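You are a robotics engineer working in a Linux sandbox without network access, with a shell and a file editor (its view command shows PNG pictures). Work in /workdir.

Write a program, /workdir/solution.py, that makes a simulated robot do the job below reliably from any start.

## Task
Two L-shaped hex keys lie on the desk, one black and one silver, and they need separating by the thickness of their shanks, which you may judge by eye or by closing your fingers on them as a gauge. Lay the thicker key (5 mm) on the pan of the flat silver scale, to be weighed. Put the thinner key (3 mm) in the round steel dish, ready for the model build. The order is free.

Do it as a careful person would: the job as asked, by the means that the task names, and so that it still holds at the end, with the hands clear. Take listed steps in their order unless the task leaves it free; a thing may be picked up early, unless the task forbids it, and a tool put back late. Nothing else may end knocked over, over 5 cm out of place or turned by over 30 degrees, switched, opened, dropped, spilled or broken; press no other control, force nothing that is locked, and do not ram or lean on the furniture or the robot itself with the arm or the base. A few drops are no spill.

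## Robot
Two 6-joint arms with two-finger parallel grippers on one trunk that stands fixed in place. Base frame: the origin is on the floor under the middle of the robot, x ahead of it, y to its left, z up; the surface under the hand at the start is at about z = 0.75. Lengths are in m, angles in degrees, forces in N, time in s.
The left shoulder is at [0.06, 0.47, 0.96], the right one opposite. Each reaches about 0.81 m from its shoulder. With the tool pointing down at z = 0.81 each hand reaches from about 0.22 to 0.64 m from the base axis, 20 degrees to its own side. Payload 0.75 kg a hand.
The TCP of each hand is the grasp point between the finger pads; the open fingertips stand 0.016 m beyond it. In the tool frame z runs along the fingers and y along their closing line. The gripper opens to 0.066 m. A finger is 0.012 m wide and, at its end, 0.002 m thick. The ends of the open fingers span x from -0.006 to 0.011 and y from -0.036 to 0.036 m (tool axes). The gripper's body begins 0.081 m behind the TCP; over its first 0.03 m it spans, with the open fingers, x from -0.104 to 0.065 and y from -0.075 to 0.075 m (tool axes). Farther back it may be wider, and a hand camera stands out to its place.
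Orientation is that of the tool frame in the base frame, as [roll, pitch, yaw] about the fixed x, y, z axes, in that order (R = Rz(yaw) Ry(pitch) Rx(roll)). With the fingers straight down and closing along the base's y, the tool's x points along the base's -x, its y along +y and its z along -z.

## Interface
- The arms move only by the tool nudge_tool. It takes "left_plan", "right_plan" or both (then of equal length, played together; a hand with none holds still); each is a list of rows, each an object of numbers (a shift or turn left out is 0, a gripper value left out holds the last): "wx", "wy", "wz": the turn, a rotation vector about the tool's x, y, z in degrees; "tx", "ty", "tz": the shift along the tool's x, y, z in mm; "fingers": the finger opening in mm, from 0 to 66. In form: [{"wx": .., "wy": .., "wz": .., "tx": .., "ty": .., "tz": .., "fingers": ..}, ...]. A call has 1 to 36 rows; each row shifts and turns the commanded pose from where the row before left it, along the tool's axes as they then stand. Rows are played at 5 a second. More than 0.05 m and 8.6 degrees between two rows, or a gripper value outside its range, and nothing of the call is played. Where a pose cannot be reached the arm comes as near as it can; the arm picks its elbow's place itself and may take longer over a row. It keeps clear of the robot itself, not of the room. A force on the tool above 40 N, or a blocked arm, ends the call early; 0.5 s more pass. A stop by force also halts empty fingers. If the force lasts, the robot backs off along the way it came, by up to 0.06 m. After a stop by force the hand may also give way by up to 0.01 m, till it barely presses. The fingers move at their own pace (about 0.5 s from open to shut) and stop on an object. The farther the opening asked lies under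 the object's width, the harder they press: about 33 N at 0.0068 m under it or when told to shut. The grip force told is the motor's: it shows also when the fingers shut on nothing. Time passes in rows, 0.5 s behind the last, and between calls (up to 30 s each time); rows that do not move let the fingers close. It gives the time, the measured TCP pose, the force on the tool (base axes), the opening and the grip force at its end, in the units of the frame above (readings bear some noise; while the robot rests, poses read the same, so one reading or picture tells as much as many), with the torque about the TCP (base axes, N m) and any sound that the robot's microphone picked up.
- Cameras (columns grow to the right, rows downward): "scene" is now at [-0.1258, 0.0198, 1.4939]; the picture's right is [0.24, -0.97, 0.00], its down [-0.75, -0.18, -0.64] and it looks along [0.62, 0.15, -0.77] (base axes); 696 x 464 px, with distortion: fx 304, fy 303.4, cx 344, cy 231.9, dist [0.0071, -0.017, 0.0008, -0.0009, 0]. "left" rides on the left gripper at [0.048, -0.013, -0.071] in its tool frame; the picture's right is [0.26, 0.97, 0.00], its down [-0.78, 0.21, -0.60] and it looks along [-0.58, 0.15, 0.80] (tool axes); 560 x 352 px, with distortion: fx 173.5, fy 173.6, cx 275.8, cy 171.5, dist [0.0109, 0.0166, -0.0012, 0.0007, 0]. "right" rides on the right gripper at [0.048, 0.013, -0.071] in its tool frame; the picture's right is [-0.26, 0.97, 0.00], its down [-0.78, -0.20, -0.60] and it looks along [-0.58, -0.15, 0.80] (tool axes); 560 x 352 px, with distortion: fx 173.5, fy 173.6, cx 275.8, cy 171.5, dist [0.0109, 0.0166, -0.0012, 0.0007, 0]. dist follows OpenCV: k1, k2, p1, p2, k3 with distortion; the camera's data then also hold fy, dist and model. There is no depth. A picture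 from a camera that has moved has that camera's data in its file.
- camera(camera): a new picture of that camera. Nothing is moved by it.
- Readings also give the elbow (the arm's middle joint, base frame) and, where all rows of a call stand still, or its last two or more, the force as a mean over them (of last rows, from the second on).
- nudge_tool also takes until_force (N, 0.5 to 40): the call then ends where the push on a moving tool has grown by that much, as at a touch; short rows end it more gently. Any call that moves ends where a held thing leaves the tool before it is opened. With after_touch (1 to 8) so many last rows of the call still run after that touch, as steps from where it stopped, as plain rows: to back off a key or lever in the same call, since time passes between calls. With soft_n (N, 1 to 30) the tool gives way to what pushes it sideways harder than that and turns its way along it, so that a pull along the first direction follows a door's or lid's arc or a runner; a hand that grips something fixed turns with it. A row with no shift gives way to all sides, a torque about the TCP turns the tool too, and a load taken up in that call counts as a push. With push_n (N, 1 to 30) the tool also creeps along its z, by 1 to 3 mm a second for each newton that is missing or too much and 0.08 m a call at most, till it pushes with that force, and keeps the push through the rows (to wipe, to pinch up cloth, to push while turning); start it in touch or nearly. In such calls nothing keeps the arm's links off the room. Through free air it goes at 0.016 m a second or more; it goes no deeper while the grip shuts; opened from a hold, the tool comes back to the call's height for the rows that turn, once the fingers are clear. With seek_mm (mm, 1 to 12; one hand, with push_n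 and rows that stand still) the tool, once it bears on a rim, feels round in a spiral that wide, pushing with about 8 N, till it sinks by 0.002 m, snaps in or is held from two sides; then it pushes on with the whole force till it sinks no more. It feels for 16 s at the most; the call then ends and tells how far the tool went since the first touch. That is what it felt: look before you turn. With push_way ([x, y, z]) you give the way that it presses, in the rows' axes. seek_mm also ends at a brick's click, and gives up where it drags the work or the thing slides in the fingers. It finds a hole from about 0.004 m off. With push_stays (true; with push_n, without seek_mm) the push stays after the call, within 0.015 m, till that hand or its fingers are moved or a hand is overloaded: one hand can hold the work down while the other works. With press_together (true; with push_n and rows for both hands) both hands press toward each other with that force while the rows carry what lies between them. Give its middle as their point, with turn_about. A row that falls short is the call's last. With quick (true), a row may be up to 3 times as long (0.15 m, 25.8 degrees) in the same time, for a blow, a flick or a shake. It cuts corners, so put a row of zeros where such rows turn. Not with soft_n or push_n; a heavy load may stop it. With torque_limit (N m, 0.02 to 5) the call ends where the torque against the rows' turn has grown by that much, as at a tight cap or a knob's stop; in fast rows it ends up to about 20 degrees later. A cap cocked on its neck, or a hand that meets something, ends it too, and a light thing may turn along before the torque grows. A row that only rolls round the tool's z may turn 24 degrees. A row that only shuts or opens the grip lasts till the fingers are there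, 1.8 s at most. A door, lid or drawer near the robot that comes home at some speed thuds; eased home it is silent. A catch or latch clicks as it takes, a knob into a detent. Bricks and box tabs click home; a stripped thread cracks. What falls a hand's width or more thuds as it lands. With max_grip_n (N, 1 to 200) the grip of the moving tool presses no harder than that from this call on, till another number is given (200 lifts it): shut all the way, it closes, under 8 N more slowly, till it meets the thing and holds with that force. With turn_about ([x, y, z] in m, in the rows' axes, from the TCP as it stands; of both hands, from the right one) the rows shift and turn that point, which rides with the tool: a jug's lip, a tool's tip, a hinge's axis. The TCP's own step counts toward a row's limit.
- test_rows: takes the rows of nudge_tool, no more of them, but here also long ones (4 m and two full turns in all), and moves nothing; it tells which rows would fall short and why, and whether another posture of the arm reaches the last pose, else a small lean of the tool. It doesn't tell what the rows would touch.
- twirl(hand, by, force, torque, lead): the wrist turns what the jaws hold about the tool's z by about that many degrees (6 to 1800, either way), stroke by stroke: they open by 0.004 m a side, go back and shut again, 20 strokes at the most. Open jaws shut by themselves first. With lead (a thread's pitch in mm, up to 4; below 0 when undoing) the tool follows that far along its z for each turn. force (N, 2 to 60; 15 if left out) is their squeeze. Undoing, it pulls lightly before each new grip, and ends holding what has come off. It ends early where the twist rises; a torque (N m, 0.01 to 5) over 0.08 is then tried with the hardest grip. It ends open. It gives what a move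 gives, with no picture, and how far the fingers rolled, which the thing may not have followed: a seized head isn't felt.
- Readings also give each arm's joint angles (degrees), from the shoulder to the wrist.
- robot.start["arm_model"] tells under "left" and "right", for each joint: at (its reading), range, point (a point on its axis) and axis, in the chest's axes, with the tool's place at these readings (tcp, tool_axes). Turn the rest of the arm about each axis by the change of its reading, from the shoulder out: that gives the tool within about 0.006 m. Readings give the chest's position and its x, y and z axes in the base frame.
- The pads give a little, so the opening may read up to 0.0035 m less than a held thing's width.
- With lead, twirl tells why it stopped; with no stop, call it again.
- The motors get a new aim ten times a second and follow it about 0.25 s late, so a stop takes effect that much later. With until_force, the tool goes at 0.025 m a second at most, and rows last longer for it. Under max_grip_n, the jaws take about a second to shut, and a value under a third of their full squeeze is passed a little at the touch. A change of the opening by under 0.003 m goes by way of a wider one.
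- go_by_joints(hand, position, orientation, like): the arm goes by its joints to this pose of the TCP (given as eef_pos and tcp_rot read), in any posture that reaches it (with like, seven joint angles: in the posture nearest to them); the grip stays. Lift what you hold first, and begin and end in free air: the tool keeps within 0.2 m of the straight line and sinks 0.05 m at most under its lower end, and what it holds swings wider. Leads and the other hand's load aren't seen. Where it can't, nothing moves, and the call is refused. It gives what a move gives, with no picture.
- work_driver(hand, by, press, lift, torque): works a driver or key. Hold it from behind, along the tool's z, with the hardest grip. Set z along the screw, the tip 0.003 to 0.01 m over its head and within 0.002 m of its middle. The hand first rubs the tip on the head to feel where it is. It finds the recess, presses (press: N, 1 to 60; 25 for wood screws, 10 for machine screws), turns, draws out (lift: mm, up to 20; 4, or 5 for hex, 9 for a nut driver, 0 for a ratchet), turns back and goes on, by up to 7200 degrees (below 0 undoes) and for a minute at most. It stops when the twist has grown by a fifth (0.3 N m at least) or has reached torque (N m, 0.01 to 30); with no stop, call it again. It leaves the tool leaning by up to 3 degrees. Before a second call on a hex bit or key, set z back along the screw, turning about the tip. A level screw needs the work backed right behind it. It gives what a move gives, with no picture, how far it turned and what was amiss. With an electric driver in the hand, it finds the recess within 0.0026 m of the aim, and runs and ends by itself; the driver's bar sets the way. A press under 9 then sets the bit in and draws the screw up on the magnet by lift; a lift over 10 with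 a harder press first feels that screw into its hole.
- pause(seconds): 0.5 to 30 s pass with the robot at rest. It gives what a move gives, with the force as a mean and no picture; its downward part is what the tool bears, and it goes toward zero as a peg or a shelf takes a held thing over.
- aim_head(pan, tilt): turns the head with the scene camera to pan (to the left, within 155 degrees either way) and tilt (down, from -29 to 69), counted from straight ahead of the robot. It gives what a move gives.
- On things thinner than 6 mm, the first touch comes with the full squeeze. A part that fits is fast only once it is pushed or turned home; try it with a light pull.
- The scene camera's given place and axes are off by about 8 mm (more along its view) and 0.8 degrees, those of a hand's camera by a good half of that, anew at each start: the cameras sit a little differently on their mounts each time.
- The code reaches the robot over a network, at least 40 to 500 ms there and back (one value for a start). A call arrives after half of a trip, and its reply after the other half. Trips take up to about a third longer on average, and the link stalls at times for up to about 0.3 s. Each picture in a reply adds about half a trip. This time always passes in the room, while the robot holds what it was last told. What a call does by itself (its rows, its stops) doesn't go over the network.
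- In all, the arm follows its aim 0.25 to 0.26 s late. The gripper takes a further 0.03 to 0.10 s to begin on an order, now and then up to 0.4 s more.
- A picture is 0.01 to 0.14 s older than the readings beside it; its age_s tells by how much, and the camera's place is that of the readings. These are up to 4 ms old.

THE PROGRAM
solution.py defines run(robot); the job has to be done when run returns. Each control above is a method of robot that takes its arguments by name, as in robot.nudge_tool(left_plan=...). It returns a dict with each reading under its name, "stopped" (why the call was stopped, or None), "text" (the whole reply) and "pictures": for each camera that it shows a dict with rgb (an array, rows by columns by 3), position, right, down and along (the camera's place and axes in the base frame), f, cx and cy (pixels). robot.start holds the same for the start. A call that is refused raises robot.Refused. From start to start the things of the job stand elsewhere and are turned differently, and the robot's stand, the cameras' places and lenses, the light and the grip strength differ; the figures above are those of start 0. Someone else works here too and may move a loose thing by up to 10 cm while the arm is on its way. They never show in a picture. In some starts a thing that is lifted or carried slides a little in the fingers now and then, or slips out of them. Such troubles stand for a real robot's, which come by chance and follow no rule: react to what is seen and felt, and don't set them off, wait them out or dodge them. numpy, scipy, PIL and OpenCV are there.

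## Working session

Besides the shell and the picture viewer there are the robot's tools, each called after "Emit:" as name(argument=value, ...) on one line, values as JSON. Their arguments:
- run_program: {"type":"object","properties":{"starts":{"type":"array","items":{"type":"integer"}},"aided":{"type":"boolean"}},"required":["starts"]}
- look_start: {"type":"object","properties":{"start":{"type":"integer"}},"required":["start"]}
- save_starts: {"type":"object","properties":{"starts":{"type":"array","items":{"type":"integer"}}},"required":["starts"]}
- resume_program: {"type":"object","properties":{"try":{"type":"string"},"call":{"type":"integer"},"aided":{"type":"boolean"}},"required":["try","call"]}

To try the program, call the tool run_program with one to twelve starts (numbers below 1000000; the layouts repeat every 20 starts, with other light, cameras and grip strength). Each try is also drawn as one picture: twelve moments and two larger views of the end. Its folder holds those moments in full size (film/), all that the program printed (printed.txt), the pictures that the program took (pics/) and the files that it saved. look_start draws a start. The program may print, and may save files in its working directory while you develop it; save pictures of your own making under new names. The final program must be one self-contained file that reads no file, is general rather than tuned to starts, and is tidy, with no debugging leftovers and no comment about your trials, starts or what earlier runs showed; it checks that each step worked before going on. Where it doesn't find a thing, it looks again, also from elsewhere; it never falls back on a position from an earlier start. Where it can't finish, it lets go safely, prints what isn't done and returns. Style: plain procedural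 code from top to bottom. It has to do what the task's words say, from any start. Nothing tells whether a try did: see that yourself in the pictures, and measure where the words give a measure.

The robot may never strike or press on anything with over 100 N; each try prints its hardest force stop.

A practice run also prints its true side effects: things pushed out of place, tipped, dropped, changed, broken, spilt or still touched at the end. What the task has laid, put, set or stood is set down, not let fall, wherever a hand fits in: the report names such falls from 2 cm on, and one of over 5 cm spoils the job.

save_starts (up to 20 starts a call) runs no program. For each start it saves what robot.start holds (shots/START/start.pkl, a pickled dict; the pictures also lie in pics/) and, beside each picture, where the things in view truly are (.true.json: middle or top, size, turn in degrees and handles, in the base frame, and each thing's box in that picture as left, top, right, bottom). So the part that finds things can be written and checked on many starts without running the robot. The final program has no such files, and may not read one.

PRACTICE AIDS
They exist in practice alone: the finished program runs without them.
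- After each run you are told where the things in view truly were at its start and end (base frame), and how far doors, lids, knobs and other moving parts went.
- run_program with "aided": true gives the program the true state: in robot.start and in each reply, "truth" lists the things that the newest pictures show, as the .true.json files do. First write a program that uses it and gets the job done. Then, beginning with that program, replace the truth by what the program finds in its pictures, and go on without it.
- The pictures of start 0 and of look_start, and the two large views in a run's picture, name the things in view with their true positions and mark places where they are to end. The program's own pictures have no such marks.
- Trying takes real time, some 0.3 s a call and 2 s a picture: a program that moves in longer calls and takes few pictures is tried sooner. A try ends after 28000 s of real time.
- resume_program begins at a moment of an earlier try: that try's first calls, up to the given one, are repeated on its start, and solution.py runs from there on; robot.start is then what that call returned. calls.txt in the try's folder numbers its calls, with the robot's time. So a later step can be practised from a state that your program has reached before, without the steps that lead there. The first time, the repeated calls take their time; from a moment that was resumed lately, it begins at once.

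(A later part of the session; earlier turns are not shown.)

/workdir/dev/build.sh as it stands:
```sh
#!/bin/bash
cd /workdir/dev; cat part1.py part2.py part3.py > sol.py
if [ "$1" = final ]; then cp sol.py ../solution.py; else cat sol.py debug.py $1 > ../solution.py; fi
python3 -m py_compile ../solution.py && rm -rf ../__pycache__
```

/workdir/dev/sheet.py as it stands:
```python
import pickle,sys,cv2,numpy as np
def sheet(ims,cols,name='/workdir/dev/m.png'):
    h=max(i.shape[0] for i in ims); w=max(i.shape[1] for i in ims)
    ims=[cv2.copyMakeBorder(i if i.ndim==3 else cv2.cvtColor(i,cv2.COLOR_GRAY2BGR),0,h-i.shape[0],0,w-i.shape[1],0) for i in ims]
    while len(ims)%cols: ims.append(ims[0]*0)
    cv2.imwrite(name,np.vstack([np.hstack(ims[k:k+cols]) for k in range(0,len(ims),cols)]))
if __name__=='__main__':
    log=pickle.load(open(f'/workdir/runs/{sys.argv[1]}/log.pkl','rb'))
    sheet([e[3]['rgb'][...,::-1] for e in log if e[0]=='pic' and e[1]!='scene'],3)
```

Emit:
run_program(starts=[62,64,67,73,74,75,76,77,78,79], aided=true)

```text
start 62: the program ran to its end; ended at 112 s after 92 calls; force stops 0; side effects: none; picture: runs/014_start62/film.png
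truly, at the start (base frame, m): 5 mm black hex key middle [0.336, 0.236, 0.752], turned 123.0 degrees; parts scale pan top [0.558, 0.12, 0.768], turned -90.0 degrees; 3 mm silver hex key middle [0.384, -0.097, 0.751], turned 108.0 degrees; steel parts dish middle [0.526, -0.078, 0.76], turned 172.0 degrees; parts scale tare button middle [0.454, 0.065, 0.769], slid to -0.0 (shut 0.0, open 0.002); parts scale middle [0.54, 0.12, 0.759], turned -90.0 degrees; small screwdriver middle [0.636, 0.364, 0.758], turned 7.0 degrees; drive shaft middle [0.628, -0.34, 0.753], turned -94.0 degrees
truly, at the end (base frame, m): 5 mm black hex key middle [0.553, 0.115, 0.77], turned -154.0 degrees; parts scale pan top [0.558, 0.12, 0.768], turned -90.0 degrees; 3 mm silver hex key middle [0.53, -0.081, 0.756], turned -24.0 degrees; steel parts dish middle [0.525, -0.08, 0.76], turned 172.0 degrees; hub carrier middle [0.568, -0.414, 0.766], turned -70.0 degrees; hub carrier middle [0.567, -0.462, 0.766], turned -120.0 degrees; model shock absorber middle [0.567, -0.515, 0.757], turned -90.0 degrees; model shock absorber middle [0.566, -0.55, 0.757], turned -90.0 degrees; small screwdriver middle [0.636, 0.364, 0.758], turned 7.0 degrees; drive shaft middle [0.628, -0.34, 0.753], turned -94.0 degrees; instruction sheet middle [0.385, 0.75, 0.75], its own corners [[0.273, 0.813, 0.75], [0.288, 0.665, 0.75], [0.497, 0.687, 0.75], [0.482, 0.834, 0.75]], 100% lying open; drive shaft middle [0.65, -0.34, 0.753], turned -84.0 degrees; tester knob middle [0.67, -0.495, 0.782], turned to 45.0 degrees (shut 0.0, open 135.0); art brush middle [0.65, 0.508, 0.755], turned -1.0 degrees
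truly, parts that move: parts scale tare button slides from 0 (shut) to 2 (open) mm: -0 at the start, -0 to -0 on the way, -0 at the end; tester knob turns from 0 (shut) to 135 (open) degrees: 45 at the start, 45 to 45 on the way, 45 at the end; right suspension arm turns from 0 (shut) to 22 (open) degrees: -0 at the start, -0 to -0 on the way, -0 at the end; crown gear turns from 0 (shut) to 360 (open) degrees: -0 at the start, -0 to -0 on the way, -0 at the end
Holding the thick key; the fingers read 4.7 mm.
Holding the thin key; the fingers read 2.1 mm.
Done: the thick key to the scale.
Done: the thin key to the dish.

start 64: the program ran to its end; ended at 189 s after 129 calls; force stops 0; side effects: none; picture: runs/014_start64/film.png
truly, at the start (base frame, m): 5 mm black hex key middle [0.302, 0.241, 0.752], turned -178.0 degrees; parts scale pan top [0.508, 0.17, 0.768], turned -90.0 degrees; 3 mm silver hex key middle [0.315, 0.003, 0.751], turned -129.0 degrees; steel parts dish middle [0.463, 0.006, 0.76], turned 170.0 degrees; steel washer middle [0.482, -0.016, 0.755], turned 170.0 degrees; parts scale tare button middle [0.404, 0.115, 0.769], slid to -0.0 (shut 0.0, open 0.002); steel washer middle [0.489, 0.005, 0.755], turned -150.0 degrees; parts scale middle [0.49, 0.17, 0.759], turned -90.0 degrees; small screwdriver middle [0.586, 0.414, 0.758], turned 7.0 degrees; drive shaft middle [0.578, -0.29, 0.753], turned -94.0 degrees; gearbox cover middle [0.688, -0.082, 0.761], turned 176.0 degrees; drive shaft middle [0.6, -0.29, 0.753], turned -84.0 degrees
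truly, at the end (base frame, m): 5 mm black hex key middle [0.506, 0.172, 0.77], turned 171.0 degrees; parts scale pan top [0.508, 0.17, 0.768], turned -90.0 degrees; 3 mm silver hex key middle [0.458, 0.007, 0.755], turned -58.0 degrees; steel parts dish middle [0.462, 0.006, 0.76], turned 170.0 degrees; hub carrier middle [0.517, -0.412, 0.766], turned -120.0 degrees; hub carrier middle [0.518, -0.364, 0.766], turned -70.0 degrees; model shock absorber middle [0.517, -0.465, 0.757], turned -90.0 degrees; model shock absorber middle [0.517, -0.5, 0.757], turned -90.0 degrees; small screwdriver middle [0.586, 0.414, 0.758], turned 7.0 degrees; shock absorber rod middle [0.542, -0.465, 0.757], slid to -0.0 (shut 0.0, open 0.011); shock absorber rod middle [0.542, -0.5, 0.757], slid to -0.0 (shut 0.0, open 0.011); tester knob middle [0.62, -0.445, 0.782], turned to 45.0 degrees (shut 0.0, open 135.0); parts scale middle [0.49, 0.17, 0.759], turned -90.0 degrees; drive shaft middle [0.578, -0.29, 0.753], turned -94.0 degrees; parts scale tare button middle [0.404, 0.115, 0.769], slid to -0.0 (shut 0.0, open 0.002); servo tester middle [0.631, -0.445, 0.763], turned -90.0 degrees
truly, parts that move: parts scale tare button slides from 0 (shut) to 2 (open) mm: -0 at the start, -0 to -0 on the way, -0 at the end; shock absorber rod slides from 0 (shut) to 11 (open) mm: -0 at the start, -0 to -0 on the way, -0 at the end; tester switch slides from 0 (shut) to 10 (open) mm: 0 at the start, 0 to 0 on the way, 0 at the end; tester knob turns from 0 (shut) to 135 (open) degrees: 45 at the start, 45 to 45 on the way, 45 at the end; right suspension arm turns from 0 (shut) to 22 (open) degrees: -0 at the start, -0 to -0 on the way, -0 at the end
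Holding the thick key; the fingers read 4.8 mm.
The key slipped from the fingers.
Holding the thin key; the fingers read 1.9 mm.
Holding the thick key; the fingers read 4.8 mm.
Done: the thick key to the scale.
Done: the thin key to the dish.

start 67: the program ran to its end; ended at 140 s after 106 calls; force stops 0; side effects: none; picture: runs/014_start67/film.png
truly, at the start (base frame, m): 5 mm black hex key middle [0.369, -0.01, 0.752], turned 150.0 degrees; parts scale pan top [0.608, 0.07, 0.768], turned -90.0 degrees; 3 mm silver hex key middle [0.391, -0.172, 0.751], turned -141.0 degrees; steel parts dish middle [0.54, -0.259, 0.76], turned -137.0 degrees; parts scale tare button middle [0.504, 0.015, 0.769], slid to -0.0 (shut 0.0, open 0.002); hub carrier middle [0.618, -0.464, 0.766], turned -70.0 degrees; drive shaft middle [0.678, -0.39, 0.753], turned -94.0 degrees; parts scale middle [0.59, 0.07, 0.759], turned -90.0 degrees
truly, at the end (base frame, m): 5 mm black hex key middle [0.612, 0.076, 0.77], turned -133.0 degrees; parts scale pan top [0.608, 0.07, 0.768], turned -90.0 degrees; steel parts dish middle [0.541, -0.261, 0.76], turned -137.0 degrees; hub carrier middle [0.618, -0.464, 0.766], turned -70.0 degrees; instruction sheet middle [0.435, 0.7, 0.75], its own corners [[0.323, 0.763, 0.75], [0.338, 0.615, 0.75], [0.547, 0.637, 0.75], [0.532, 0.785, 0.75]], 100% lying open; hub carrier middle [0.617, -0.511, 0.766], turned -120.0 degrees; model shock absorber middle [0.617, -0.565, 0.757], turned -90.0 degrees; small screwdriver middle [0.685, 0.314, 0.758], turned 7.0 degrees; model shock absorber middle [0.617, -0.6, 0.757], turned -90.0 degrees
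truly, parts that move: parts scale tare button slides from 0 (shut) to 2 (open) mm: -0 at the start, -0 to -0 on the way, -0 at the end; tester knob turns from 0 (shut) to 135 (open) degrees: 45 at the start, 45 to 45 on the way, 45 at the end; tester switch slides from 0 (shut) to 10 (open) mm: 0 at the start, 0 to 0 on the way, 0 at the end; right suspension arm turns from 0 (shut) to 22 (open) degrees: -0 at the start, -0 to -0 on the way, -0 at the end; crown gear turns from 0 (shut) to 360 (open) degrees: -0 at the start, -0 to -0 on the way, -0 at the end; left suspension arm turns from 0 (shut) to 22 (open) degrees: -0 at the start, -0 to -0 on the way, -0 at the end; shock absorber rod slides from 0 (shut) to 11 (open) mm: -0 at the start, -0 to -0 on the way, -0 at the end
The fingers could not be lined up with the thick key; looking again.
Holding the thin key; the fingers read 2.0 mm.
Holding the thick key; the fingers read 4.7 mm.
Done: the thick key to the scale.
Done: the thin key to the dish.

start 73: the program ran to its end; ended at 146 s after 99 calls; force stops 0; side effects: none; picture: runs/014_start73/film.png
truly, at the start (base frame, m): 5 mm black hex key middle [0.353, 0.201, 0.752], turned 6.0 degrees; parts scale pan top [0.558, 0.17, 0.768], turned -90.0 degrees; 3 mm silver hex key middle [0.425, -0.139, 0.751], turned -115.0 degrees; steel parts dish middle [0.601, -0.157, 0.76], turned 171.0 degrees; parts scale tare button middle [0.454, 0.115, 0.769], slid to -0.0 (shut 0.0, open 0.002); parts scale middle [0.54, 0.17, 0.759], turned -90.0 degrees
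truly, at the end (base frame, m): 5 mm black hex key middle [0.559, 0.178, 0.77], turned -69.0 degrees; parts scale pan top [0.558, 0.17, 0.768], turned -90.0 degrees; steel parts dish middle [0.602, -0.157, 0.76], turned 170.0 degrees; hub carrier middle [0.567, -0.412, 0.766], turned -120.0 degrees; hub carrier middle [0.568, -0.364, 0.766], turned -70.0 degrees; model shock absorber middle [0.567, -0.465, 0.757], turned -90.0 degrees; model shock absorber middle [0.567, -0.5, 0.757], turned -90.0 degrees; small screwdriver middle [0.636, 0.414, 0.758], turned 7.0 degrees; parts scale tare button middle [0.454, 0.115, 0.769], slid to -0.0 (shut 0.0, open 0.002); parts scale middle [0.54, 0.17, 0.759], turned -90.0 degrees; tester knob middle [0.67, -0.445, 0.782], turned to 45.0 degrees (shut 0.0, open 135.0); drive shaft middle [0.628, -0.29, 0.753], turned -94.0 degrees; narrow model wheel middle [0.575, -0.685, 0.771], turned -40.0 degrees; drive shaft middle [0.65, -0.29, 0.753], turned -84.0 degrees; servo tester middle [0.681, -0.445, 0.763], turned -90.0 degrees
truly, parts that move: parts scale tare button slides from 0 (shut) to 2 (open) mm: -0 at the start, -0 to -0 on the way, -0 at the end; tester knob turns from 0 (shut) to 135 (open) degrees: 45 at the start, 45 to 45 on the way, 45 at the end; right suspension arm turns from 0 (shut) to 22 (open) degrees: -0 at the start, -0 to -0 on the way, -0 at the end; crown gear turns from 0 (shut) to 360 (open) degrees: -0 at the start, -0 to -0 on the way, -0 at the end
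Holding the thick key; the fingers read 4.9 mm.
Holding the thin key; the fingers read 1.9 mm.
Done: the thick key to the scale.
Done: the thin key to the dish.

start 74: the program ran to its end; ended at 114 s after 93 calls; force stops 0; side effects: none; picture: runs/014_start74/film.png
truly, at the start (base frame, m): 5 mm black hex key middle [0.285, 0.171, 0.752], turned -57.0 degrees; parts scale pan top [0.508, 0.12, 0.768], turned -90.0 degrees; 3 mm silver hex key middle [0.342, -0.058, 0.751], turned 54.0 degrees; steel parts dish middle [0.497, -0.066, 0.76], turned -77.0 degrees; steel washer middle [0.488, -0.041, 0.755], turned -37.0 degrees; parts scale tare button middle [0.404, 0.065, 0.769], slid to -0.0 (shut 0.0, open 0.002); parts scale middle [0.49, 0.12, 0.759], turned -90.0 degrees; small screwdriver middle [0.586, 0.364, 0.758], turned 7.0 degrees; drive shaft middle [0.578, -0.34, 0.753], turned -94.0 degrees; gearbox cover middle [0.688, -0.132, 0.761], turned 176.0 degrees; thread lock tube middle [0.679, 0.288, 0.756], turned 39.0 degrees; drive shaft middle [0.6, -0.34, 0.753], turned -84.0 degrees; hub carrier middle [0.518, -0.414, 0.766], turned -70.0 degrees
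truly, at the end (base frame, m): 5 mm black hex key middle [0.507, 0.122, 0.77], turned -82.0 degrees; parts scale pan top [0.508, 0.12, 0.768], turned -90.0 degrees; 3 mm silver hex key middle [0.498, -0.062, 0.755], turned -8.0 degrees; steel parts dish middle [0.497, -0.067, 0.76], turned -77.0 degrees; hub carrier middle [0.518, -0.414, 0.766], turned -70.0 degrees; hub carrier middle [0.517, -0.462, 0.766], turned -120.0 degrees; model shock absorber middle [0.517, -0.515, 0.757], turned -90.0 degrees; model shock absorber middle [0.516, -0.55, 0.757], turned -90.0 degrees; small screwdriver middle [0.586, 0.364, 0.758], turned 7.0 degrees; drive shaft middle [0.578, -0.34, 0.753], turned -94.0 degrees; tester knob middle [0.62, -0.495, 0.782], turned to 45.0 degrees (shut 0.0, open 135.0); drive shaft middle [0.6, -0.34, 0.753], turned -84.0 degrees; art brush middle [0.6, 0.508, 0.755], turned -1.0 degrees; art brush middle [0.615, 0.48, 0.755], turned 2.0 degrees; instruction sheet middle [0.335, 0.75, 0.75], its own corners [[0.223, 0.813, 0.75], [0.238, 0.665, 0.75], [0.447, 0.687, 0.75], [0.432, 0.834, 0.75]], 100% lying open; servo tester middle [0.631, -0.495, 0.763], turned -90.0 degrees
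truly, parts that move: parts scale tare button slides from 0 (shut) to 2 (open) mm: -0 at the start, -0 to -0 on the way, -0 at the end; tester knob turns from 0 (shut) to 135 (open) degrees: 45 at the start, 45 to 45 on the way, 45 at the end; right suspension arm turns from 0 (shut) to 22 (open) degrees: -0 at the start, -0 to -0 on the way, -0 at the end; crown gear turns from 0 (shut) to 360 (open) degrees: -0 at the start, -0 to -0 on the way, -0 at the end
Holding the thick key; the fingers read 4.8 mm.
Holding the thin key; the fingers read 2.0 mm.
Done: the thick key to the scale.
Done: the thin key to the dish.

start 75: the program ran to its end; ended at 149 s after 99 calls; force stops 0; side effects: none; picture: runs/014_start75/film.png
truly, at the start (base frame, m): 5 mm black hex key middle [0.272, 0.199, 0.752], turned 156.0 degrees; parts scale pan top [0.508, 0.12, 0.768], turned -90.0 degrees; 3 mm silver hex key middle [0.45, -0.082, 0.751], turned -60.0 degrees; steel parts dish middle [0.551, -0.129, 0.76], turned -111.0 degrees; parts scale tare button middle [0.404, 0.065, 0.769], slid to -0.0 (shut 0.0, open 0.002); parts scale middle [0.49, 0.12, 0.759], turned -90.0 degrees; small screwdriver middle [0.586, 0.364, 0.758], turned 7.0 degrees; drive shaft middle [0.578, -0.34, 0.753], turned -94.0 degrees; hub carrier middle [0.518, -0.414, 0.766], turned -70.0 degrees
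truly, at the end (base frame, m): 5 mm black hex key middle [0.522, 0.11, 0.77], turned 175.0 degrees; parts scale pan top [0.508, 0.12, 0.768], turned -90.0 degrees; 3 mm silver hex key middle [0.554, -0.126, 0.755], turned -76.0 degrees; steel parts dish middle [0.552, -0.129, 0.76], turned -111.0 degrees; hub carrier middle [0.518, -0.414, 0.766], turned -70.0 degrees; hub carrier middle [0.517, -0.462, 0.766], turned -120.0 degrees; model shock absorber middle [0.517, -0.515, 0.757], turned -90.0 degrees; model shock absorber middle [0.516, -0.55, 0.757], turned -90.0 degrees; small screwdriver middle [0.586, 0.364, 0.758], turned 7.0 degrees; shock absorber rod middle [0.542, -0.515, 0.757], slid to -0.0 (shut 0.0, open 0.011); drive shaft middle [0.578, -0.34, 0.753], turned -94.0 degrees; drive shaft middle [0.6, -0.34, 0.753], turned -84.0 degrees; tester knob middle [0.62, -0.495, 0.782], turned to 45.0 degrees (shut 0.0, open 135.0); art brush middle [0.6, 0.508, 0.755], turned -1.0 degrees; art brush middle [0.615, 0.48, 0.755], turned 2.0 degrees; servo tester middle [0.631, -0.495, 0.763], turned -90.0 degrees
truly, parts that move: parts scale tare button slides from 0 (shut) to 2 (open) mm: -0 at the start, -0 to -0 on the way, -0 at the end; shock absorber rod slides from 0 (shut) to 11 (open) mm: -0 at the start, -0 to -0 on the way, -0 at the end; tester switch slides from 0 (shut) to 10 (open) mm: 0 at the start, 0 to 0 on the way, 0 at the end; tester knob turns from 0 (shut) to 135 (open) degrees: 45 at the start, 45 to 45 on the way, 45 at the end; right suspension arm turns from 0 (shut) to 22 (open) degrees: -0 at the start, -0 to -0 on the way, -0 at the end; crown gear turns from 0 (shut) to 360 (open) degrees: -0 at the start, -0 to -0 on the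 way, -0 at the end
Holding the thick key; the fingers read 4.6 mm.
Holding the thin key; the fingers read 2.0 mm.
Done: the thick key to the scale.
Done: the thin key to the dish.

start 76: the program ran to its end; ended at 161 s after 106 calls; force stops 0; side effects: none; picture: runs/014_start76/film.png
truly, at the start (base frame, m): 5 mm black hex key middle [0.347, 0.173, 0.752], turned -108.0 degrees; parts scale pan top [0.608, 0.12, 0.768], turned -90.0 degrees; 3 mm silver hex key middle [0.489, -0.143, 0.751], turned 34.0 degrees; steel parts dish middle [0.542, -0.242, 0.76], turned 58.0 degrees; parts scale tare button middle [0.504, 0.065, 0.769], slid to -0.0 (shut 0.0, open 0.002); hub carrier middle [0.618, -0.414, 0.766], turned -70.0 degrees; drive shaft middle [0.678, -0.34, 0.753], turned -94.0 degrees; hub carrier middle [0.617, -0.462, 0.766], turned -120.0 degrees; drive shaft middle [0.7, -0.34, 0.753], turned -84.0 degrees; parts scale middle [0.59, 0.12, 0.759], turned -90.0 degrees
truly, at the end (base frame, m): 5 mm black hex key middle [0.619, 0.119, 0.77], turned -127.0 degrees; parts scale pan top [0.608, 0.12, 0.768], turned -90.0 degrees; 3 mm silver hex key middle [0.544, -0.244, 0.756], turned 32.0 degrees; steel parts dish middle [0.544, -0.243, 0.76], turned 58.0 degrees; hub carrier middle [0.618, -0.414, 0.766], turned -70.0 degrees; hub carrier middle [0.617, -0.462, 0.766], turned -120.0 degrees; model shock absorber middle [0.617, -0.515, 0.757], turned -90.0 degrees; model shock absorber middle [0.616, -0.55, 0.757], turned -90.0 degrees; small screwdriver middle [0.686, 0.364, 0.758], turned 7.0 degrees; instruction sheet middle [0.435, 0.75, 0.75], its own corners [[0.323, 0.813, 0.75], [0.338, 0.665, 0.75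], [0.547, 0.687, 0.75], [0.532, 0.834, 0.75]], 100% lying open
truly, parts that move: parts scale tare button slides from 0 (shut) to 2 (open) mm: -0 at the start, -0 to -0 on the way, -0 at the end; tester knob turns from 0 (shut) to 135 (open) degrees: 45 at the start, 45 to 45 on the way, 45 at the end; tester switch slides from 0 (shut) to 10 (open) mm: 0 at the start, 0 to 0 on the way, 0 at the end; shock absorber rod slides from 0 (shut) to 11 (open) mm: -0 at the start, -0 to -0 on the way, -0 at the end; right suspension arm turns from 0 (shut) to 22 (open) degrees: -0 at the start, -0 to -0 on the way, -0 at the end; crown gear turns from 0 (shut) to 360 (open) degrees: -0 at the start, -0 to -0 on the way, -0 at the end
The fingers could not be lined up with the thick key; looking again.
Holding the thin key; the fingers read 2.0 mm.
Holding the thick key; the fingers read 4.8 mm.
Done: the thick key to the scale.
Done: the thin key to the dish.

start 77: the program ran to its end; ended at 135 s after 96 calls; force stops 0; side effects: none; picture: runs/014_start77/film.png
truly, at the start (base frame, m): 5 mm black hex key middle [0.327, 0.079, 0.752], turned -86.0 degrees; parts scale pan top [0.558, 0.12, 0.768], turned -90.0 degrees; 3 mm silver hex key middle [0.418, -0.201, 0.751], turned -108.0 degrees; steel parts dish middle [0.505, -0.129, 0.76], turned -74.0 degrees; parts scale tare button middle [0.454, 0.065, 0.769], slid to -0.0 (shut 0.0, open 0.002); parts scale middle [0.54, 0.12, 0.759], turned -90.0 degrees
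truly, at the end (base frame, m): 5 mm black hex key middle [0.569, 0.115, 0.77], turned -126.0 degrees; parts scale pan top [0.558, 0.12, 0.768], turned -90.0 degrees; 3 mm silver hex key middle [0.508, -0.133, 0.757], turned -100.0 degrees; steel parts dish middle [0.506, -0.129, 0.76], turned -74.0 degrees; hub carrier middle [0.568, -0.414, 0.766], turned -70.0 degrees; hub carrier middle [0.567, -0.462, 0.766], turned -120.0 degrees; model shock absorber middle [0.567, -0.515, 0.757], turned -90.0 degrees; model shock absorber middle [0.566, -0.55, 0.757], turned -90.0 degrees; small screwdriver middle [0.636, 0.364, 0.758], turned 7.0 degrees; drive shaft middle [0.628, -0.34, 0.753], turned -94.0 degrees; instruction sheet middle [0.385, 0.75, 0.75], its own corners [[0.273, 0.813, 0.75], [0.288, 0.665, 0.75], [0.497, 0.687, 0.75], [0.482, 0.834, 0.75]], 100% lying open; tester knob middle [0.67, -0.495, 0.782], turned to 45.0 degrees (shut 0.0, open 135.0); drive shaft middle [0.65, -0.34, 0.753], turned -84.0 degrees; art brush middle [0.65, 0.508, 0.755], turned -1.0 degrees
truly, parts that move: parts scale tare button slides from 0 (shut) to 2 (open) mm: -0 at the start, -0 to -0 on the way, -0 at the end; tester knob turns from 0 (shut) to 135 (open) degrees: 45 at the start, 45 to 45 on the way, 45 at the end; right suspension arm turns from 0 (shut) to 22 (open) degrees: -0 at the start, -0 to -0 on the way, -0 at the end; crown gear turns from 0 (shut) to 360 (open) degrees: -0 at the start, -0 to -0 on the way, -0 at the end; shock absorber rod slides from 0 (shut) to 11 (open) mm: -0 at the start, -0 to -0 on the way, -0 at the end
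Holding the thick key; the fingers read 4.8 mm.
Holding the thin key; the fingers read 1.9 mm.
Done: the thick key to the scale.
Done: the thin key to the dish.

start 78: the program ran to its end; ended at 128 s after 97 calls; force stops 0; side effects: none; picture: runs/014_start78/film.png
truly, at the start (base frame, m): 5 mm black hex key middle [0.336, 0.211, 0.752], turned -136.0 degrees; parts scale pan top [0.558, 0.07, 0.768], turned -90.0 degrees; 3 mm silver hex key middle [0.464, -0.052, 0.751], turned -8.0 degrees; steel parts dish middle [0.542, -0.212, 0.76], turned -78.0 degrees; parts scale tare button middle [0.454, 0.015, 0.769], slid to -0.0 (shut 0.0, open 0.002); parts scale middle [0.54, 0.07, 0.759], turned -90.0 degrees; small screwdriver middle [0.635, 0.314, 0.758], turned 7.0 degrees; steel washer middle [0.533, -0.187, 0.755], turned -38.0 degrees; thread lock tube middle [0.729, 0.238, 0.756], turned 39.0 degrees
truly, at the end (base frame, m): 5 mm black hex key middle [0.563, 0.065, 0.77], turned -141.0 degrees; parts scale pan top [0.558, 0.07, 0.768], turned -90.0 degrees; 3 mm silver hex key middle [0.54, -0.213, 0.755], turned 6.0 degrees; steel parts dish middle [0.544, -0.212, 0.76], turned -77.0 degrees; hub carrier middle [0.568, -0.464, 0.766], turned -70.0 degrees; hub carrier middle [0.567, -0.512, 0.766], turned -120.0 degrees; instruction sheet middle [0.385, 0.7, 0.75], its own corners [[0.273, 0.763, 0.75], [0.288, 0.615, 0.75], [0.497, 0.637, 0.75], [0.482, 0.784, 0.75]], 100% lying open; model shock absorber middle [0.566, -0.565, 0.757], turned -90.0 degrees; model shock absorber middle [0.566, -0.6, 0.757], turned -90.0 degrees; small screwdriver middle [0.635, 0.314, 0.758], turned 7.0 degrees; drive shaft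 middle [0.628, -0.39, 0.753], turned -94.0 degrees; drive shaft middle [0.65, -0.39, 0.753], turned -84.0 degrees; art brush middle [0.65, 0.458, 0.755], turned -1.0 degrees; tester knob middle [0.67, -0.545, 0.782], turned to 45.0 degrees (shut 0.0, open 135.0)
truly, parts that move: parts scale tare button slides from 0 (shut) to 2 (open) mm: -0 at the start, -0 to -0 on the way, -0 at the end; shock absorber rod slides from 0 (shut) to 11 (open) mm: -0 at the start, -0 to -0 on the way, -0 at the end; tester knob turns from 0 (shut) to 135 (open) degrees: 45 at the start, 45 to 45 on the way, 45 at the end; right suspension arm turns from 0 (shut) to 22 (open) degrees: -0 at the start, -0 to -0 on the way, -0 at the end; crown gear turns from 0 (shut) to 360 (open) degrees: -0 at the start, -0 to -0 on the way, -0 at the end; pinion shaft turns from 0 (shut) to 360 (open) degrees: -0 at the start, -0 to -0 on the way, -0 at the end; tester switch slides from 0 (shut) to 10 (open) mm: 0 at the start, 0 to 0 on the way, 0 at the end
Holding the thick key; the fingers read 4.6 mm.
Holding the thin key; the fingers read 2.0 mm.
Done: the thick key to the scale.
Done: the thin key to the dish.

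start 79: the program ran to its end; ended at 183 s after 136 calls; force stops 0; side effects: none; picture: runs/014_start79/film.png
truly, at the start (base frame, m): 5 mm black hex key middle [0.265, 0.04, 0.752], turned -65.0 degrees; parts scale pan top [0.508, 0.12, 0.768], turned -90.0 degrees; 3 mm silver hex key middle [0.432, -0.169, 0.751], turned 83.0 degrees; steel parts dish middle [0.525, -0.153, 0.76], turned -54.0 degrees; parts scale tare button middle [0.404, 0.065, 0.769], slid to -0.0 (shut 0.0, open 0.002); parts scale middle [0.49, 0.12, 0.759], turned -90.0 degrees; steel washer middle [0.507, -0.134, 0.755], turned -14.0 degrees; small screwdriver middle [0.586, 0.364, 0.758], turned 7.0 degrees; drive shaft middle [0.578, -0.34, 0.753], turned -94.0 degrees; hub carrier middle [0.518, -0.414, 0.766], turned -70.0 degrees; drive shaft middle [0.6, -0.34, 0.753], turned -84.0 degrees
truly, at the end (base frame, m): 5 mm black hex key middle [0.497, 0.115, 0.77], turned -15.0 degrees; parts scale pan top [0.508, 0.12, 0.768], turned -90.0 degrees; 3 mm silver hex key middle [0.528, -0.152, 0.755], turned 66.0 degrees; steel parts dish middle [0.528, -0.153, 0.76], turned -53.0 degrees; hub carrier middle [0.518, -0.414, 0.766], turned -70.0 degrees; hub carrier middle [0.517, -0.462, 0.766], turned -120.0 degrees; model shock absorber middle [0.517, -0.515, 0.757], turned -90.0 degrees; model shock absorber middle [0.516, -0.55, 0.757], turned -90.0 degrees; small screwdriver middle [0.586, 0.364, 0.758], turned 7.0 degrees; drive shaft middle [0.578, -0.34, 0.753], turned -94.0 degrees; tester knob middle [0.62, -0.495, 0.782], turned to 45.0 degrees (shut 0.0, open 135.0); drive shaft middle [0.6, -0.34, 0.753], turned -84.0 degrees; art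 brush middle [0.6, 0.508, 0.755], turned -1.0 degrees; art brush middle [0.615, 0.48, 0.755], turned 2.0 degrees; instruction sheet middle [0.335, 0.75, 0.75], its own corners [[0.223, 0.813, 0.75], [0.238, 0.665, 0.75], [0.447, 0.687, 0.75], [0.432, 0.834, 0.75]], 100% lying open; servo tester middle [0.631, -0.495, 0.763], turned -90.0 degrees
truly, parts that move: parts scale tare button slides from 0 (shut) to 2 (open) mm: -0 at the start, -0 to -0 on the way, -0 at the end; tester knob turns from 0 (shut) to 135 (open) degrees: 45 at the start, 45 to 45 on the way, 45 at the end; right suspension arm turns from 0 (shut) to 22 (open) degrees: -0 at the start, -0 to -0 on the way, -0 at the end; tester switch slides from 0 (shut) to 10 (open) mm: 0 at the start, 0 to 0 on the way, 0 at the end; crown gear turns from 0 (shut) to 360 (open) degrees: -0 at the start, -0 to -0 on the way, -0 at the end
Holding the thick key; the fingers read 4.7 mm.
The key slipped from the fingers.
Holding the thin key; the fingers read 2.0 mm.
The fingers could not be lined up with the thick key; looking again.
Holding the thick key; the fingers read 4.7 mm.
Done: the thick key to the scale.
Done: the thin key to the dish.
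```

View /workdir/runs/014_start67/film.png

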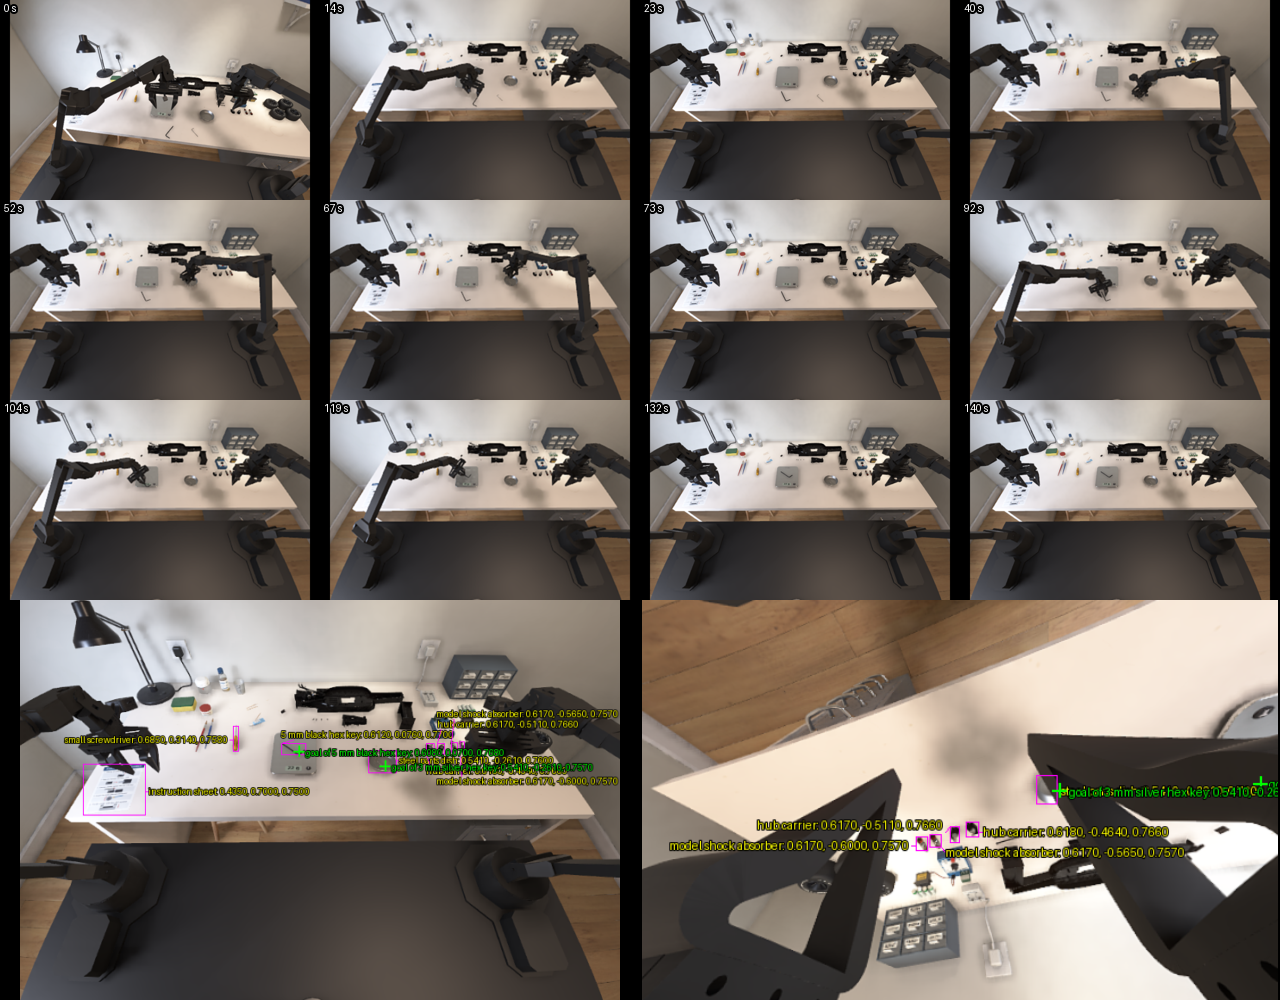

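```bash
cd /workdir/dev; ls ../runs/014_start73 ../runs/014_start73/film ../runs/014_start73/pics; for s in 67 73 79; do echo == $s; python3 show.py 014_start$s 1 | cut -c1-200; done
```

```text
../runs/014_start73:
calls.txt
film
film.png
log.pkl
pics
printed.txt
solution.py

../runs/014_start73/film:
00_0s.png
01_15s.png
02_26s.png
03_42s.png
04_48s.png
05_66s.png
06_73s.png
07_90s.png
08_102s.png
09_121s.png
10_135s.png
11_146s.png

../runs/014_start73/pics:
000_left.json
000_left.png
000_right.json
000_right.png
000_scene.json
000_scene.png
005_scene.json
005_scene.png
007_left.json
007_left.png
010_left.json
010_left.png
012_left.json
012_left.png
042_scene.json
042_scene.png
064_scene.json
064_scene.png
066_right.json
066_right.png
069_right.json
069_right.png
071_right.json
071_right.png
075_right.json
075_right.png
096_right.json
096_right.png
115_scene.json
115_scene.png
117_scene.json
117_scene.png
119_right.json
119_right.png
== 67
  pic0 deliver head | scale 0.40 (610,88) 0
  pic0 deliver head | thick 0.84 (393,19) 150 ; thin 0.65 (402,-150) 41
  pic1 deliver left [383.9  32.5 871.8 -53.2] | thick 0.90 (386,13) 149
  pic2 line_up left [378.8  20.1 799.9 -30.7] | thick 0.91 (381,8) 149
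  pic3 line_up left [376.7  12.9 768.9 -30.8] | thick 0.46 (391,30) 118
deliver thick False t=16.1
  pic4 deliver head | dish 0.36 (562,-247) 54
  pic5 deliver right [ 549.6 -252.2  889.7   23.6] | dish 0.40 (539,-268) 28
  pic5 deliver right [ 549.6 -252.2  889.7   23.6] | thick 0.85 (421,106) -157 ; thin 0.63 (402,-150) 42
  pic6 deliver right [ 396.  -159.6  876.    42.9] | thin 0.72 (388,-174) 43
  pic7 line_up right [ 391.4 -169.1  803.7   42.7] | thin 0.75 (388,-171) 43
  pic8 line_up right [ 391.3 -169.5  768.1   42.6] | thin 0.72 (387,-171) 42
  touch -0.5: 754.1/5 750.5/5 749.5/7 749.5/10 F [-0.4, -1.3, 16.3] pose [ 392.2 -168.8  749.5   42.4   -0.2   -0.3]
  drawn to [ 394.4 -167.5  749.6   42.5    0.5    0.2]
 pick_up right True t=45.9 w=2.0
  carry z 36 36 36 38 True w=2.0
  pic9 lay right [ 537.5 -256.2  787.7   33.1] | dish 0.44 (539,-264) -64
  touch -0.5: 756.2/3 754.6/4 754.1/7 753.5/9 F [-7.2, -3.8, 9.7] pose [ 541.1 -253.8  753.5   32.8   -0.     0. ]
deliver thin False t=67.2
  pic10 deliver head | scale 0.41 (595,68) 0
  pic10 deliver head | thick 0.85 (406,86) -156 ; thin 0.47 (374,40) 104
  pic11 deliver left [396.1  96.2 869.3 -47.6] | thick 0.88 (413,99) -158 ; thin 0.36 (382,56) 104
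  pic12 line_up left [405.5  94.6 800.8  21.5] | thick 0.91 (409,93) -158
  pic13 line_up left [403.3  89.8 769.7  21.9] | thick 0.88 (407,91) -159
  touch -2.5: 750.1/9 747.6/10 747.5/13 747.5/16 F [-2.8, 2.7, 14.6] pose [403.1  88.9 747.5  21.5  -0.   -0.5]
  drawn to [404.4  88.2 747.1  21.6   0.2  -0.8]
 pick_up left True t=97.9 w=4.7
  carry z 37 32 30 35 28 33 30 33 True w=4.7
  pic14 lay head | scale 0.35 (596,73) 1
  touch -3.8: 766.0/3 764.4/5 764.2/8 764.2/11 F [-18.3, 13.4, 9.3] pose [590.4  81.6 764.2  44.5  17.3 -19.3]
deliver thick False t=126.0
  pic15 deliver head | dish 0.39 (549,-264) -97
  pic16 deliver right [ 537.8 -268.5  890.9   22.4] | dish 0.45 (540,-269) 81
  line 0.0475
deliver thin True t=135.2
  pic17 deliver head | scale 0.38 (596,73) 0 ; scale 0.20 (625,52) 90
  pic17 lies_on head | thick 0.81 (608,91) -133 ; thick 0.38 (614,30) 146
deliver thick True t=139.5
== 73
  pic0 deliver head | scale 0.43 (535,173) -0
  pic0 deliver head | thick 0.85 (356,188) 5 ; thin 0.60 (416,-126) 66
  hold thick 0.85 (356,188) 5 (0, 0.58) height 2 edge True
  pic1 deliver left [346.1 200.7 871.9 -42.9] | thick 0.88 (359,194) 3
  pic2 line_up left [363.5 192.9 801.7   3.1] | thick 0.91 (358,191) 3
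  pic3 line_up left [365.3 190.6 785.5   3.2] | thick 0.87 (358,191) 4
  touch -0.7: 751.2/6 749.4/7 749.4/10 749.3/13 F [-5.8, 4.9, 21.8] pose [365.3 190.1 749.3   3.4  -0.2  -0.2]
  drawn to [368.1 190.8 749.    3.5   0.5  -0.5]
 pick_up left True t=38.0 w=4.9
  carry z 37 33 35 33 True w=4.9
  pic4 lay head | scale 0.28 (538,174) -1
  touch -0.2: 770.1/5 768.9/6 767.8/8 767.8/11 F [-11.7, 7.4, 8.8] pose [550.7 162.8 767.8 -70.9   5.8   1.8]
deliver thick False t=66.0
  pic5 deliver head | dish 0.37 (597,-146) 16
  pic6 deliver right [ 564.6 -164.7  885.6   30.8] | dish 0.47 (603,-158) 173
  pic6 deliver right [ 564.6 -164.7  885.6   30.8] | thick 0.81 (562,182) -70 ; thin 0.60 (418,-124) 65
  pic6 deliver right [ 564.6 -164.7  885.6   30.8] | thick 0.45 (602,148) -170
  pic7 deliver right [ 413.3 -131.8  874.4   43.9] | thin 0.76 (417,-135) 63
  pic8 line_up right [ 420.6 -128.3  801.4   62.5] | thin 0.78 (416,-135) 62
  pic9 line_up right [ 417.9 -130.1  766.4   61.4] | thin 0.61 (416,-134) 61
  touch 0.1: 751.9/7 750.2/9 750.1/12 750.1/15 F [-8.5, -8.5, 17.5] pose [ 416.1 -130.8  750.1   61.4   -0.1   -0.3]
  drawn to [ 420.3 -129.   750.1   61.7    0.2    0.2]
 pick_up right True t=101.8 w=1.9
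  carry z 37 36 40 37 True w=1.9
  pic10 lay right [ 589.5 -155.3  787.1  119.8] | dish 0.46 (600,-159) -8
  touch 3.9: 763.4/4 759.3/3 758.1/5 757.9/7 F [-13.8, -9.1, 6.8] pose [ 590.9 -159.4  757.9  120.    11.9    6.5]
deliver thin False t=126.5
  pic11 deliver head | scale 0.43 (535,165) 0
  pic11 lies_on head | thick 0.80 (544,169) -70 ; thick 0.41 (600,137) -170
deliver thick True t=135.1
  pic12 deliver head | dish 0.41 (597,-156) 146
  pic13 deliver right [ 563.4 -174.8  890.2   30.1] | dish 0.46 (604,-158) -81
  line 0.0392
deliver thin True t=141.8
== 79
  pic0 deliver head | scale 0.47 (496,121) -0
  pic0 deliver head | thick 0.76 (254,37) -66 ; thin 0.56 (444,-170) -97
  pic1 deliver left [251.1  49.6 871.2 -65.2] | thick 0.87 (240,30) -59
  pic2 line_up left [246.5  25.9 799.9 -59.1] | thick 0.92 (242,33) -58
  pic3 line_up left [247.9  28.8 766.6 -57.7] | thick 0.82 (245,36) -58
  touch 4.1: 757.6/7 754.3/7 754.2/10 754.1/13 F [-2.6, 8.3, 15.5] pose [246.6  28.5 754.1 -57.7  -6.4   6.7]
  drawn to [244.5  25.6 753.8 -57.8  -6.3   6.2]
 pick_up left True t=27.9 w=4.7
  carry z 38 41 39 False w=0.0
deliver thick False t=33.7
   park 34.8 left [342.   64.3 795.7 -77.8  -1.8   8.5] miss [  9.4 -12.4 -84.3] w 0.0 F7 lags [ 2.1 -1.1] stopped in row 2 (left hand): the held thing left the tool; the comman
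  pic4 deliver head | dish 0.42 (519,-156) 42
  pic5 deliver right [ 503.5 -166.1  883.1   34.2] | dish 0.53 (526,-166) -92
  pic5 deliver right [ 503.5 -166.1  883.1   34.2] | thick 0.83 (300,85) -90 ; thin 0.56 (435,-172) -97
  pic6 deliver right [ 424.9 -179.8  868.9   38.4] | thin 0.76 (444,-182) -98
  pic7 line_up right [ 439.3 -185.1  798.6   82.5] | thin 0.79 (444,-179) -99
  pic8 line_up right [ 441.1 -183.2  768.    81.8] | thin 0.68 (444,-177) -99
  touch -1.4: 751.9/2 749.0/2 748.6/4 748.6/7 F [-8.1, -7.0, 14.1] pose [ 440.8 -182.5  748.6   81.6   -0.6    0.1]
  drawn to [ 443.2 -180.6  748.6   81.7   -0.     0.6]
 pick_up right True t=65.2 w=2.0
  carry z 35 30 33 35 True w=2.0
  pic9 lay right [ 526.7 -173.   785.3   63.6] | dish 0.43 (527,-160) 179
  touch -1.4: 756.1/-1 752.9/-2 752.5/1 752.6/4 F [-21.2, -15.6, 9.0] pose [ 534.2 -164.9  752.6   63.2   -0.2    0.5]
deliver thin False t=87.0
  pic10 deliver head | scale 0.46 (496,115) -0
  pic10 lies_on head | 
  pic10 deliver head | thick 0.84 (309,79) -90 ; thin 0.43 (278,33) 4
  pic11 deliver left [301.1  92.1 863.1 -57. ] | thick 0.91 (294,76) -82 ; thin 0.38 (274,25) 17
  pic12 line_up left [294.3  71.5 792.6 -81.7] | 
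deliver thick False t=100.5
  pic13 deliver head | dish 0.45 (531,-161) -27
  pic14 deliver right [ 513.6 -172.1  884.9   33.2] | dish 0.55 (529,-166) -151
  line 0.0533
deliver thin True t=110.6
  pic15 deliver head | scale 0.46 (496,115) -0
  pic15 lies_on head | 
  pic15 deliver head | thick 0.77 (364,-4) -96 ; thick 0.53 (632,-472) 180
  hold thick 0.77 (364,-4) -96 (0, 0.58) height 2 edge True
  pic16 deliver left [354.6  12.4 869.  -57.1] | thick 0.91 (349,-5) -89 ; thin 0.39 (323,-52) 6
  pic17 line_up left [349.1 -10.2 797.8 -88.4] | thick 0.92 (351,-0) -89
  pic18 line_up left [349.3  -9.4 783.9 -88.8] | thick 0.80 (352,-0) -89
  touch 2.8: 756.7/5 753.5/5 752.9/7 752.8/10 F [4.2, -6.7, 14.2] pose [350.8  -9.8 752.8 -88.8   0.   -0.1]
  drawn to [350.8 -11.2 752.4 -88.6   0.1  -0.5]
 pick_up left True t=141.3 w=4.7
  carry z 32 41 43 44 38 37 True w=4.7
  pic19 lay head | scale 0.36 (484,119) 0
  touch 3.2: 775.2/3 771.7/3 771.3/5 771.2/8 F [-3.9, 3.6, 10.3] pose [515.9 129.7 771.2  -8.   -0.3  -4.2]
deliver thick False t=168.9
  pic20 deliver head | dish 0.45 (519,-157) -81
  pic21 deliver right [ 503.  -168.7  883.6   34.2] | dish 0.52 (529,-167) 76
  line 0.0403
deliver thin True t=178.4
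  pic22 deliver head | scale 0.45 (484,118) -0
  pic22 lies_on head | thick 0.67 (495,130) -15 ; thick 0.32 (523,75) 68
deliver thick True t=183.0
```

```bash
cd /workdir/dev; cat crop.py; python3 crop.py 014_start67:16 014_start73:13 014_start79:21,12; python3 - <<'E'
import pickle,glob
for r in sorted(glob.glob('/workdir/runs/014_*')):
    log=pickle.load(open(r+'/log.pkl','rb'))
    last={}
    for e in log:
        if e[0]=='out' and e[4] and e[4].get('truth'):
            tr=e[4]['truth']
            for t in tr:
                if 'hex' in t['name'] or t['name'] in('steel parts dish','parts scale pan'): last[t['name']]=(e[4]['t'],t.get('middle') or t.get('top'))
    print(r[-7:],last)
E
```

```text
import sys,pickle,cv2,numpy as np
from sheet import sheet
ims=[]
for spec in sys.argv[1:]:
    run,idx=spec.split(':')
    log=pickle.load(open(f'/workdir/runs/{run}/log.pkl','rb'))
    pics=[e[3] for e in log if e[0]=='out' and e[1] in('head_picture','hand_picture')]
    for i in idx.split(','):
        im=pics[int(i)]['rgb'][...,::-1]
        im=cv2.resize(im[120:296,230:510],None,fx=2,fy=2,interpolation=cv2.INTER_CUBIC) if pics[int(i)]['far'] else im
        ims.append(np.ascontiguousarray(im[:260,100:460] if not pics[int(i)]['far'] else im[40:300,100:460]))
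sheet(ims,4)
start62 {'5 mm black hex key': (111.9, None), 'parts scale pan': (111.9, [0.558, 0.12, 0.768]), '3 mm silver hex key': (111.9, None), 'steel parts dish': (111.9, None)}
start64 {'5 mm black hex key': (188.0, None), 'parts scale pan': (188.0, [0.508, 0.17, 0.768]), '3 mm silver hex key': (188.0, None), 'steel parts dish': (188.0, None)}
start67 {'5 mm black hex key': (139.5, None), 'parts scale pan': (139.5, [0.608, 0.07, 0.768]), '3 mm silver hex key': (139.5, None), 'steel parts dish': (139.5, None)}
start73 {'5 mm black hex key': (145.7, None), 'parts scale pan': (145.7, [0.558, 0.17, 0.768]), '3 mm silver hex key': (145.7, None), 'steel parts dish': (145.7, None)}
start74 {'5 mm black hex key': (114.0, None), 'parts scale pan': (114.0, [0.508, 0.12, 0.768]), '3 mm silver hex key': (114.0, None), 'steel parts dish': (114.0, None)}
start75 {'5 mm black hex key': (149.2, None), 'parts scale pan': (149.2, [0.508, 0.12, 0.768]), '3 mm silver hex key': (149.2, None), 'steel parts dish': (149.2, None)}
start76 {'5 mm black hex key': (159.9, None), 'parts scale pan': (159.9, [0.608, 0.12, 0.768]), '3 mm silver hex key': (159.9, None), 'steel parts dish': (159.9, None)}
start77 {'5 mm black hex key': (135.2, None), 'parts scale pan': (135.2, [0.558, 0.12, 0.768]), '3 mm silver hex key': (135.2, None), 'steel parts dish': (135.2, None)}
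start78 {'5 mm black hex key': (128.1, None), 'parts scale pan': (128.1, [0.558, 0.07, 0.768]), '3 mm silver hex key': (128.1, None), 'steel parts dish': (128.1, None)}
start79 {'5 mm black hex key': (183.0, None), 'parts scale pan': (183.0, [0.508, 0.12, 0.768]), '3 mm silver hex key': (183.0, None), 'steel parts dish': (183.0, None)}
```

View /workdir/dev/m.png

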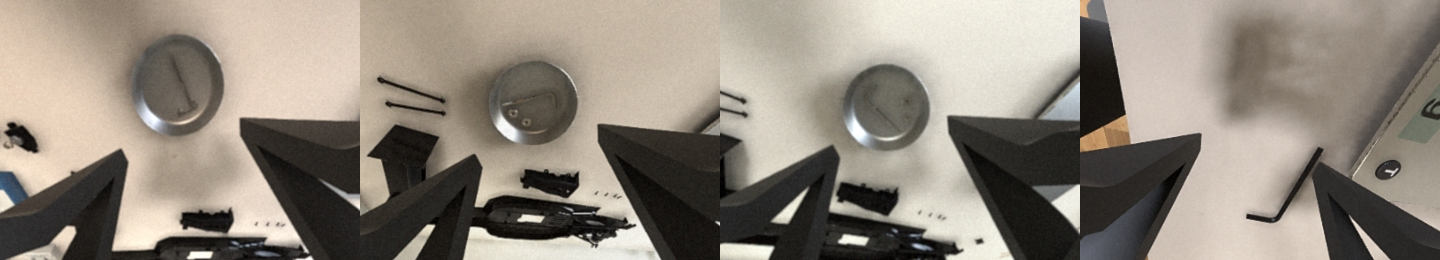

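```bash
cd /workdir/dev; ./build.sh drop_thin.py; echo built
```

```text
built
```

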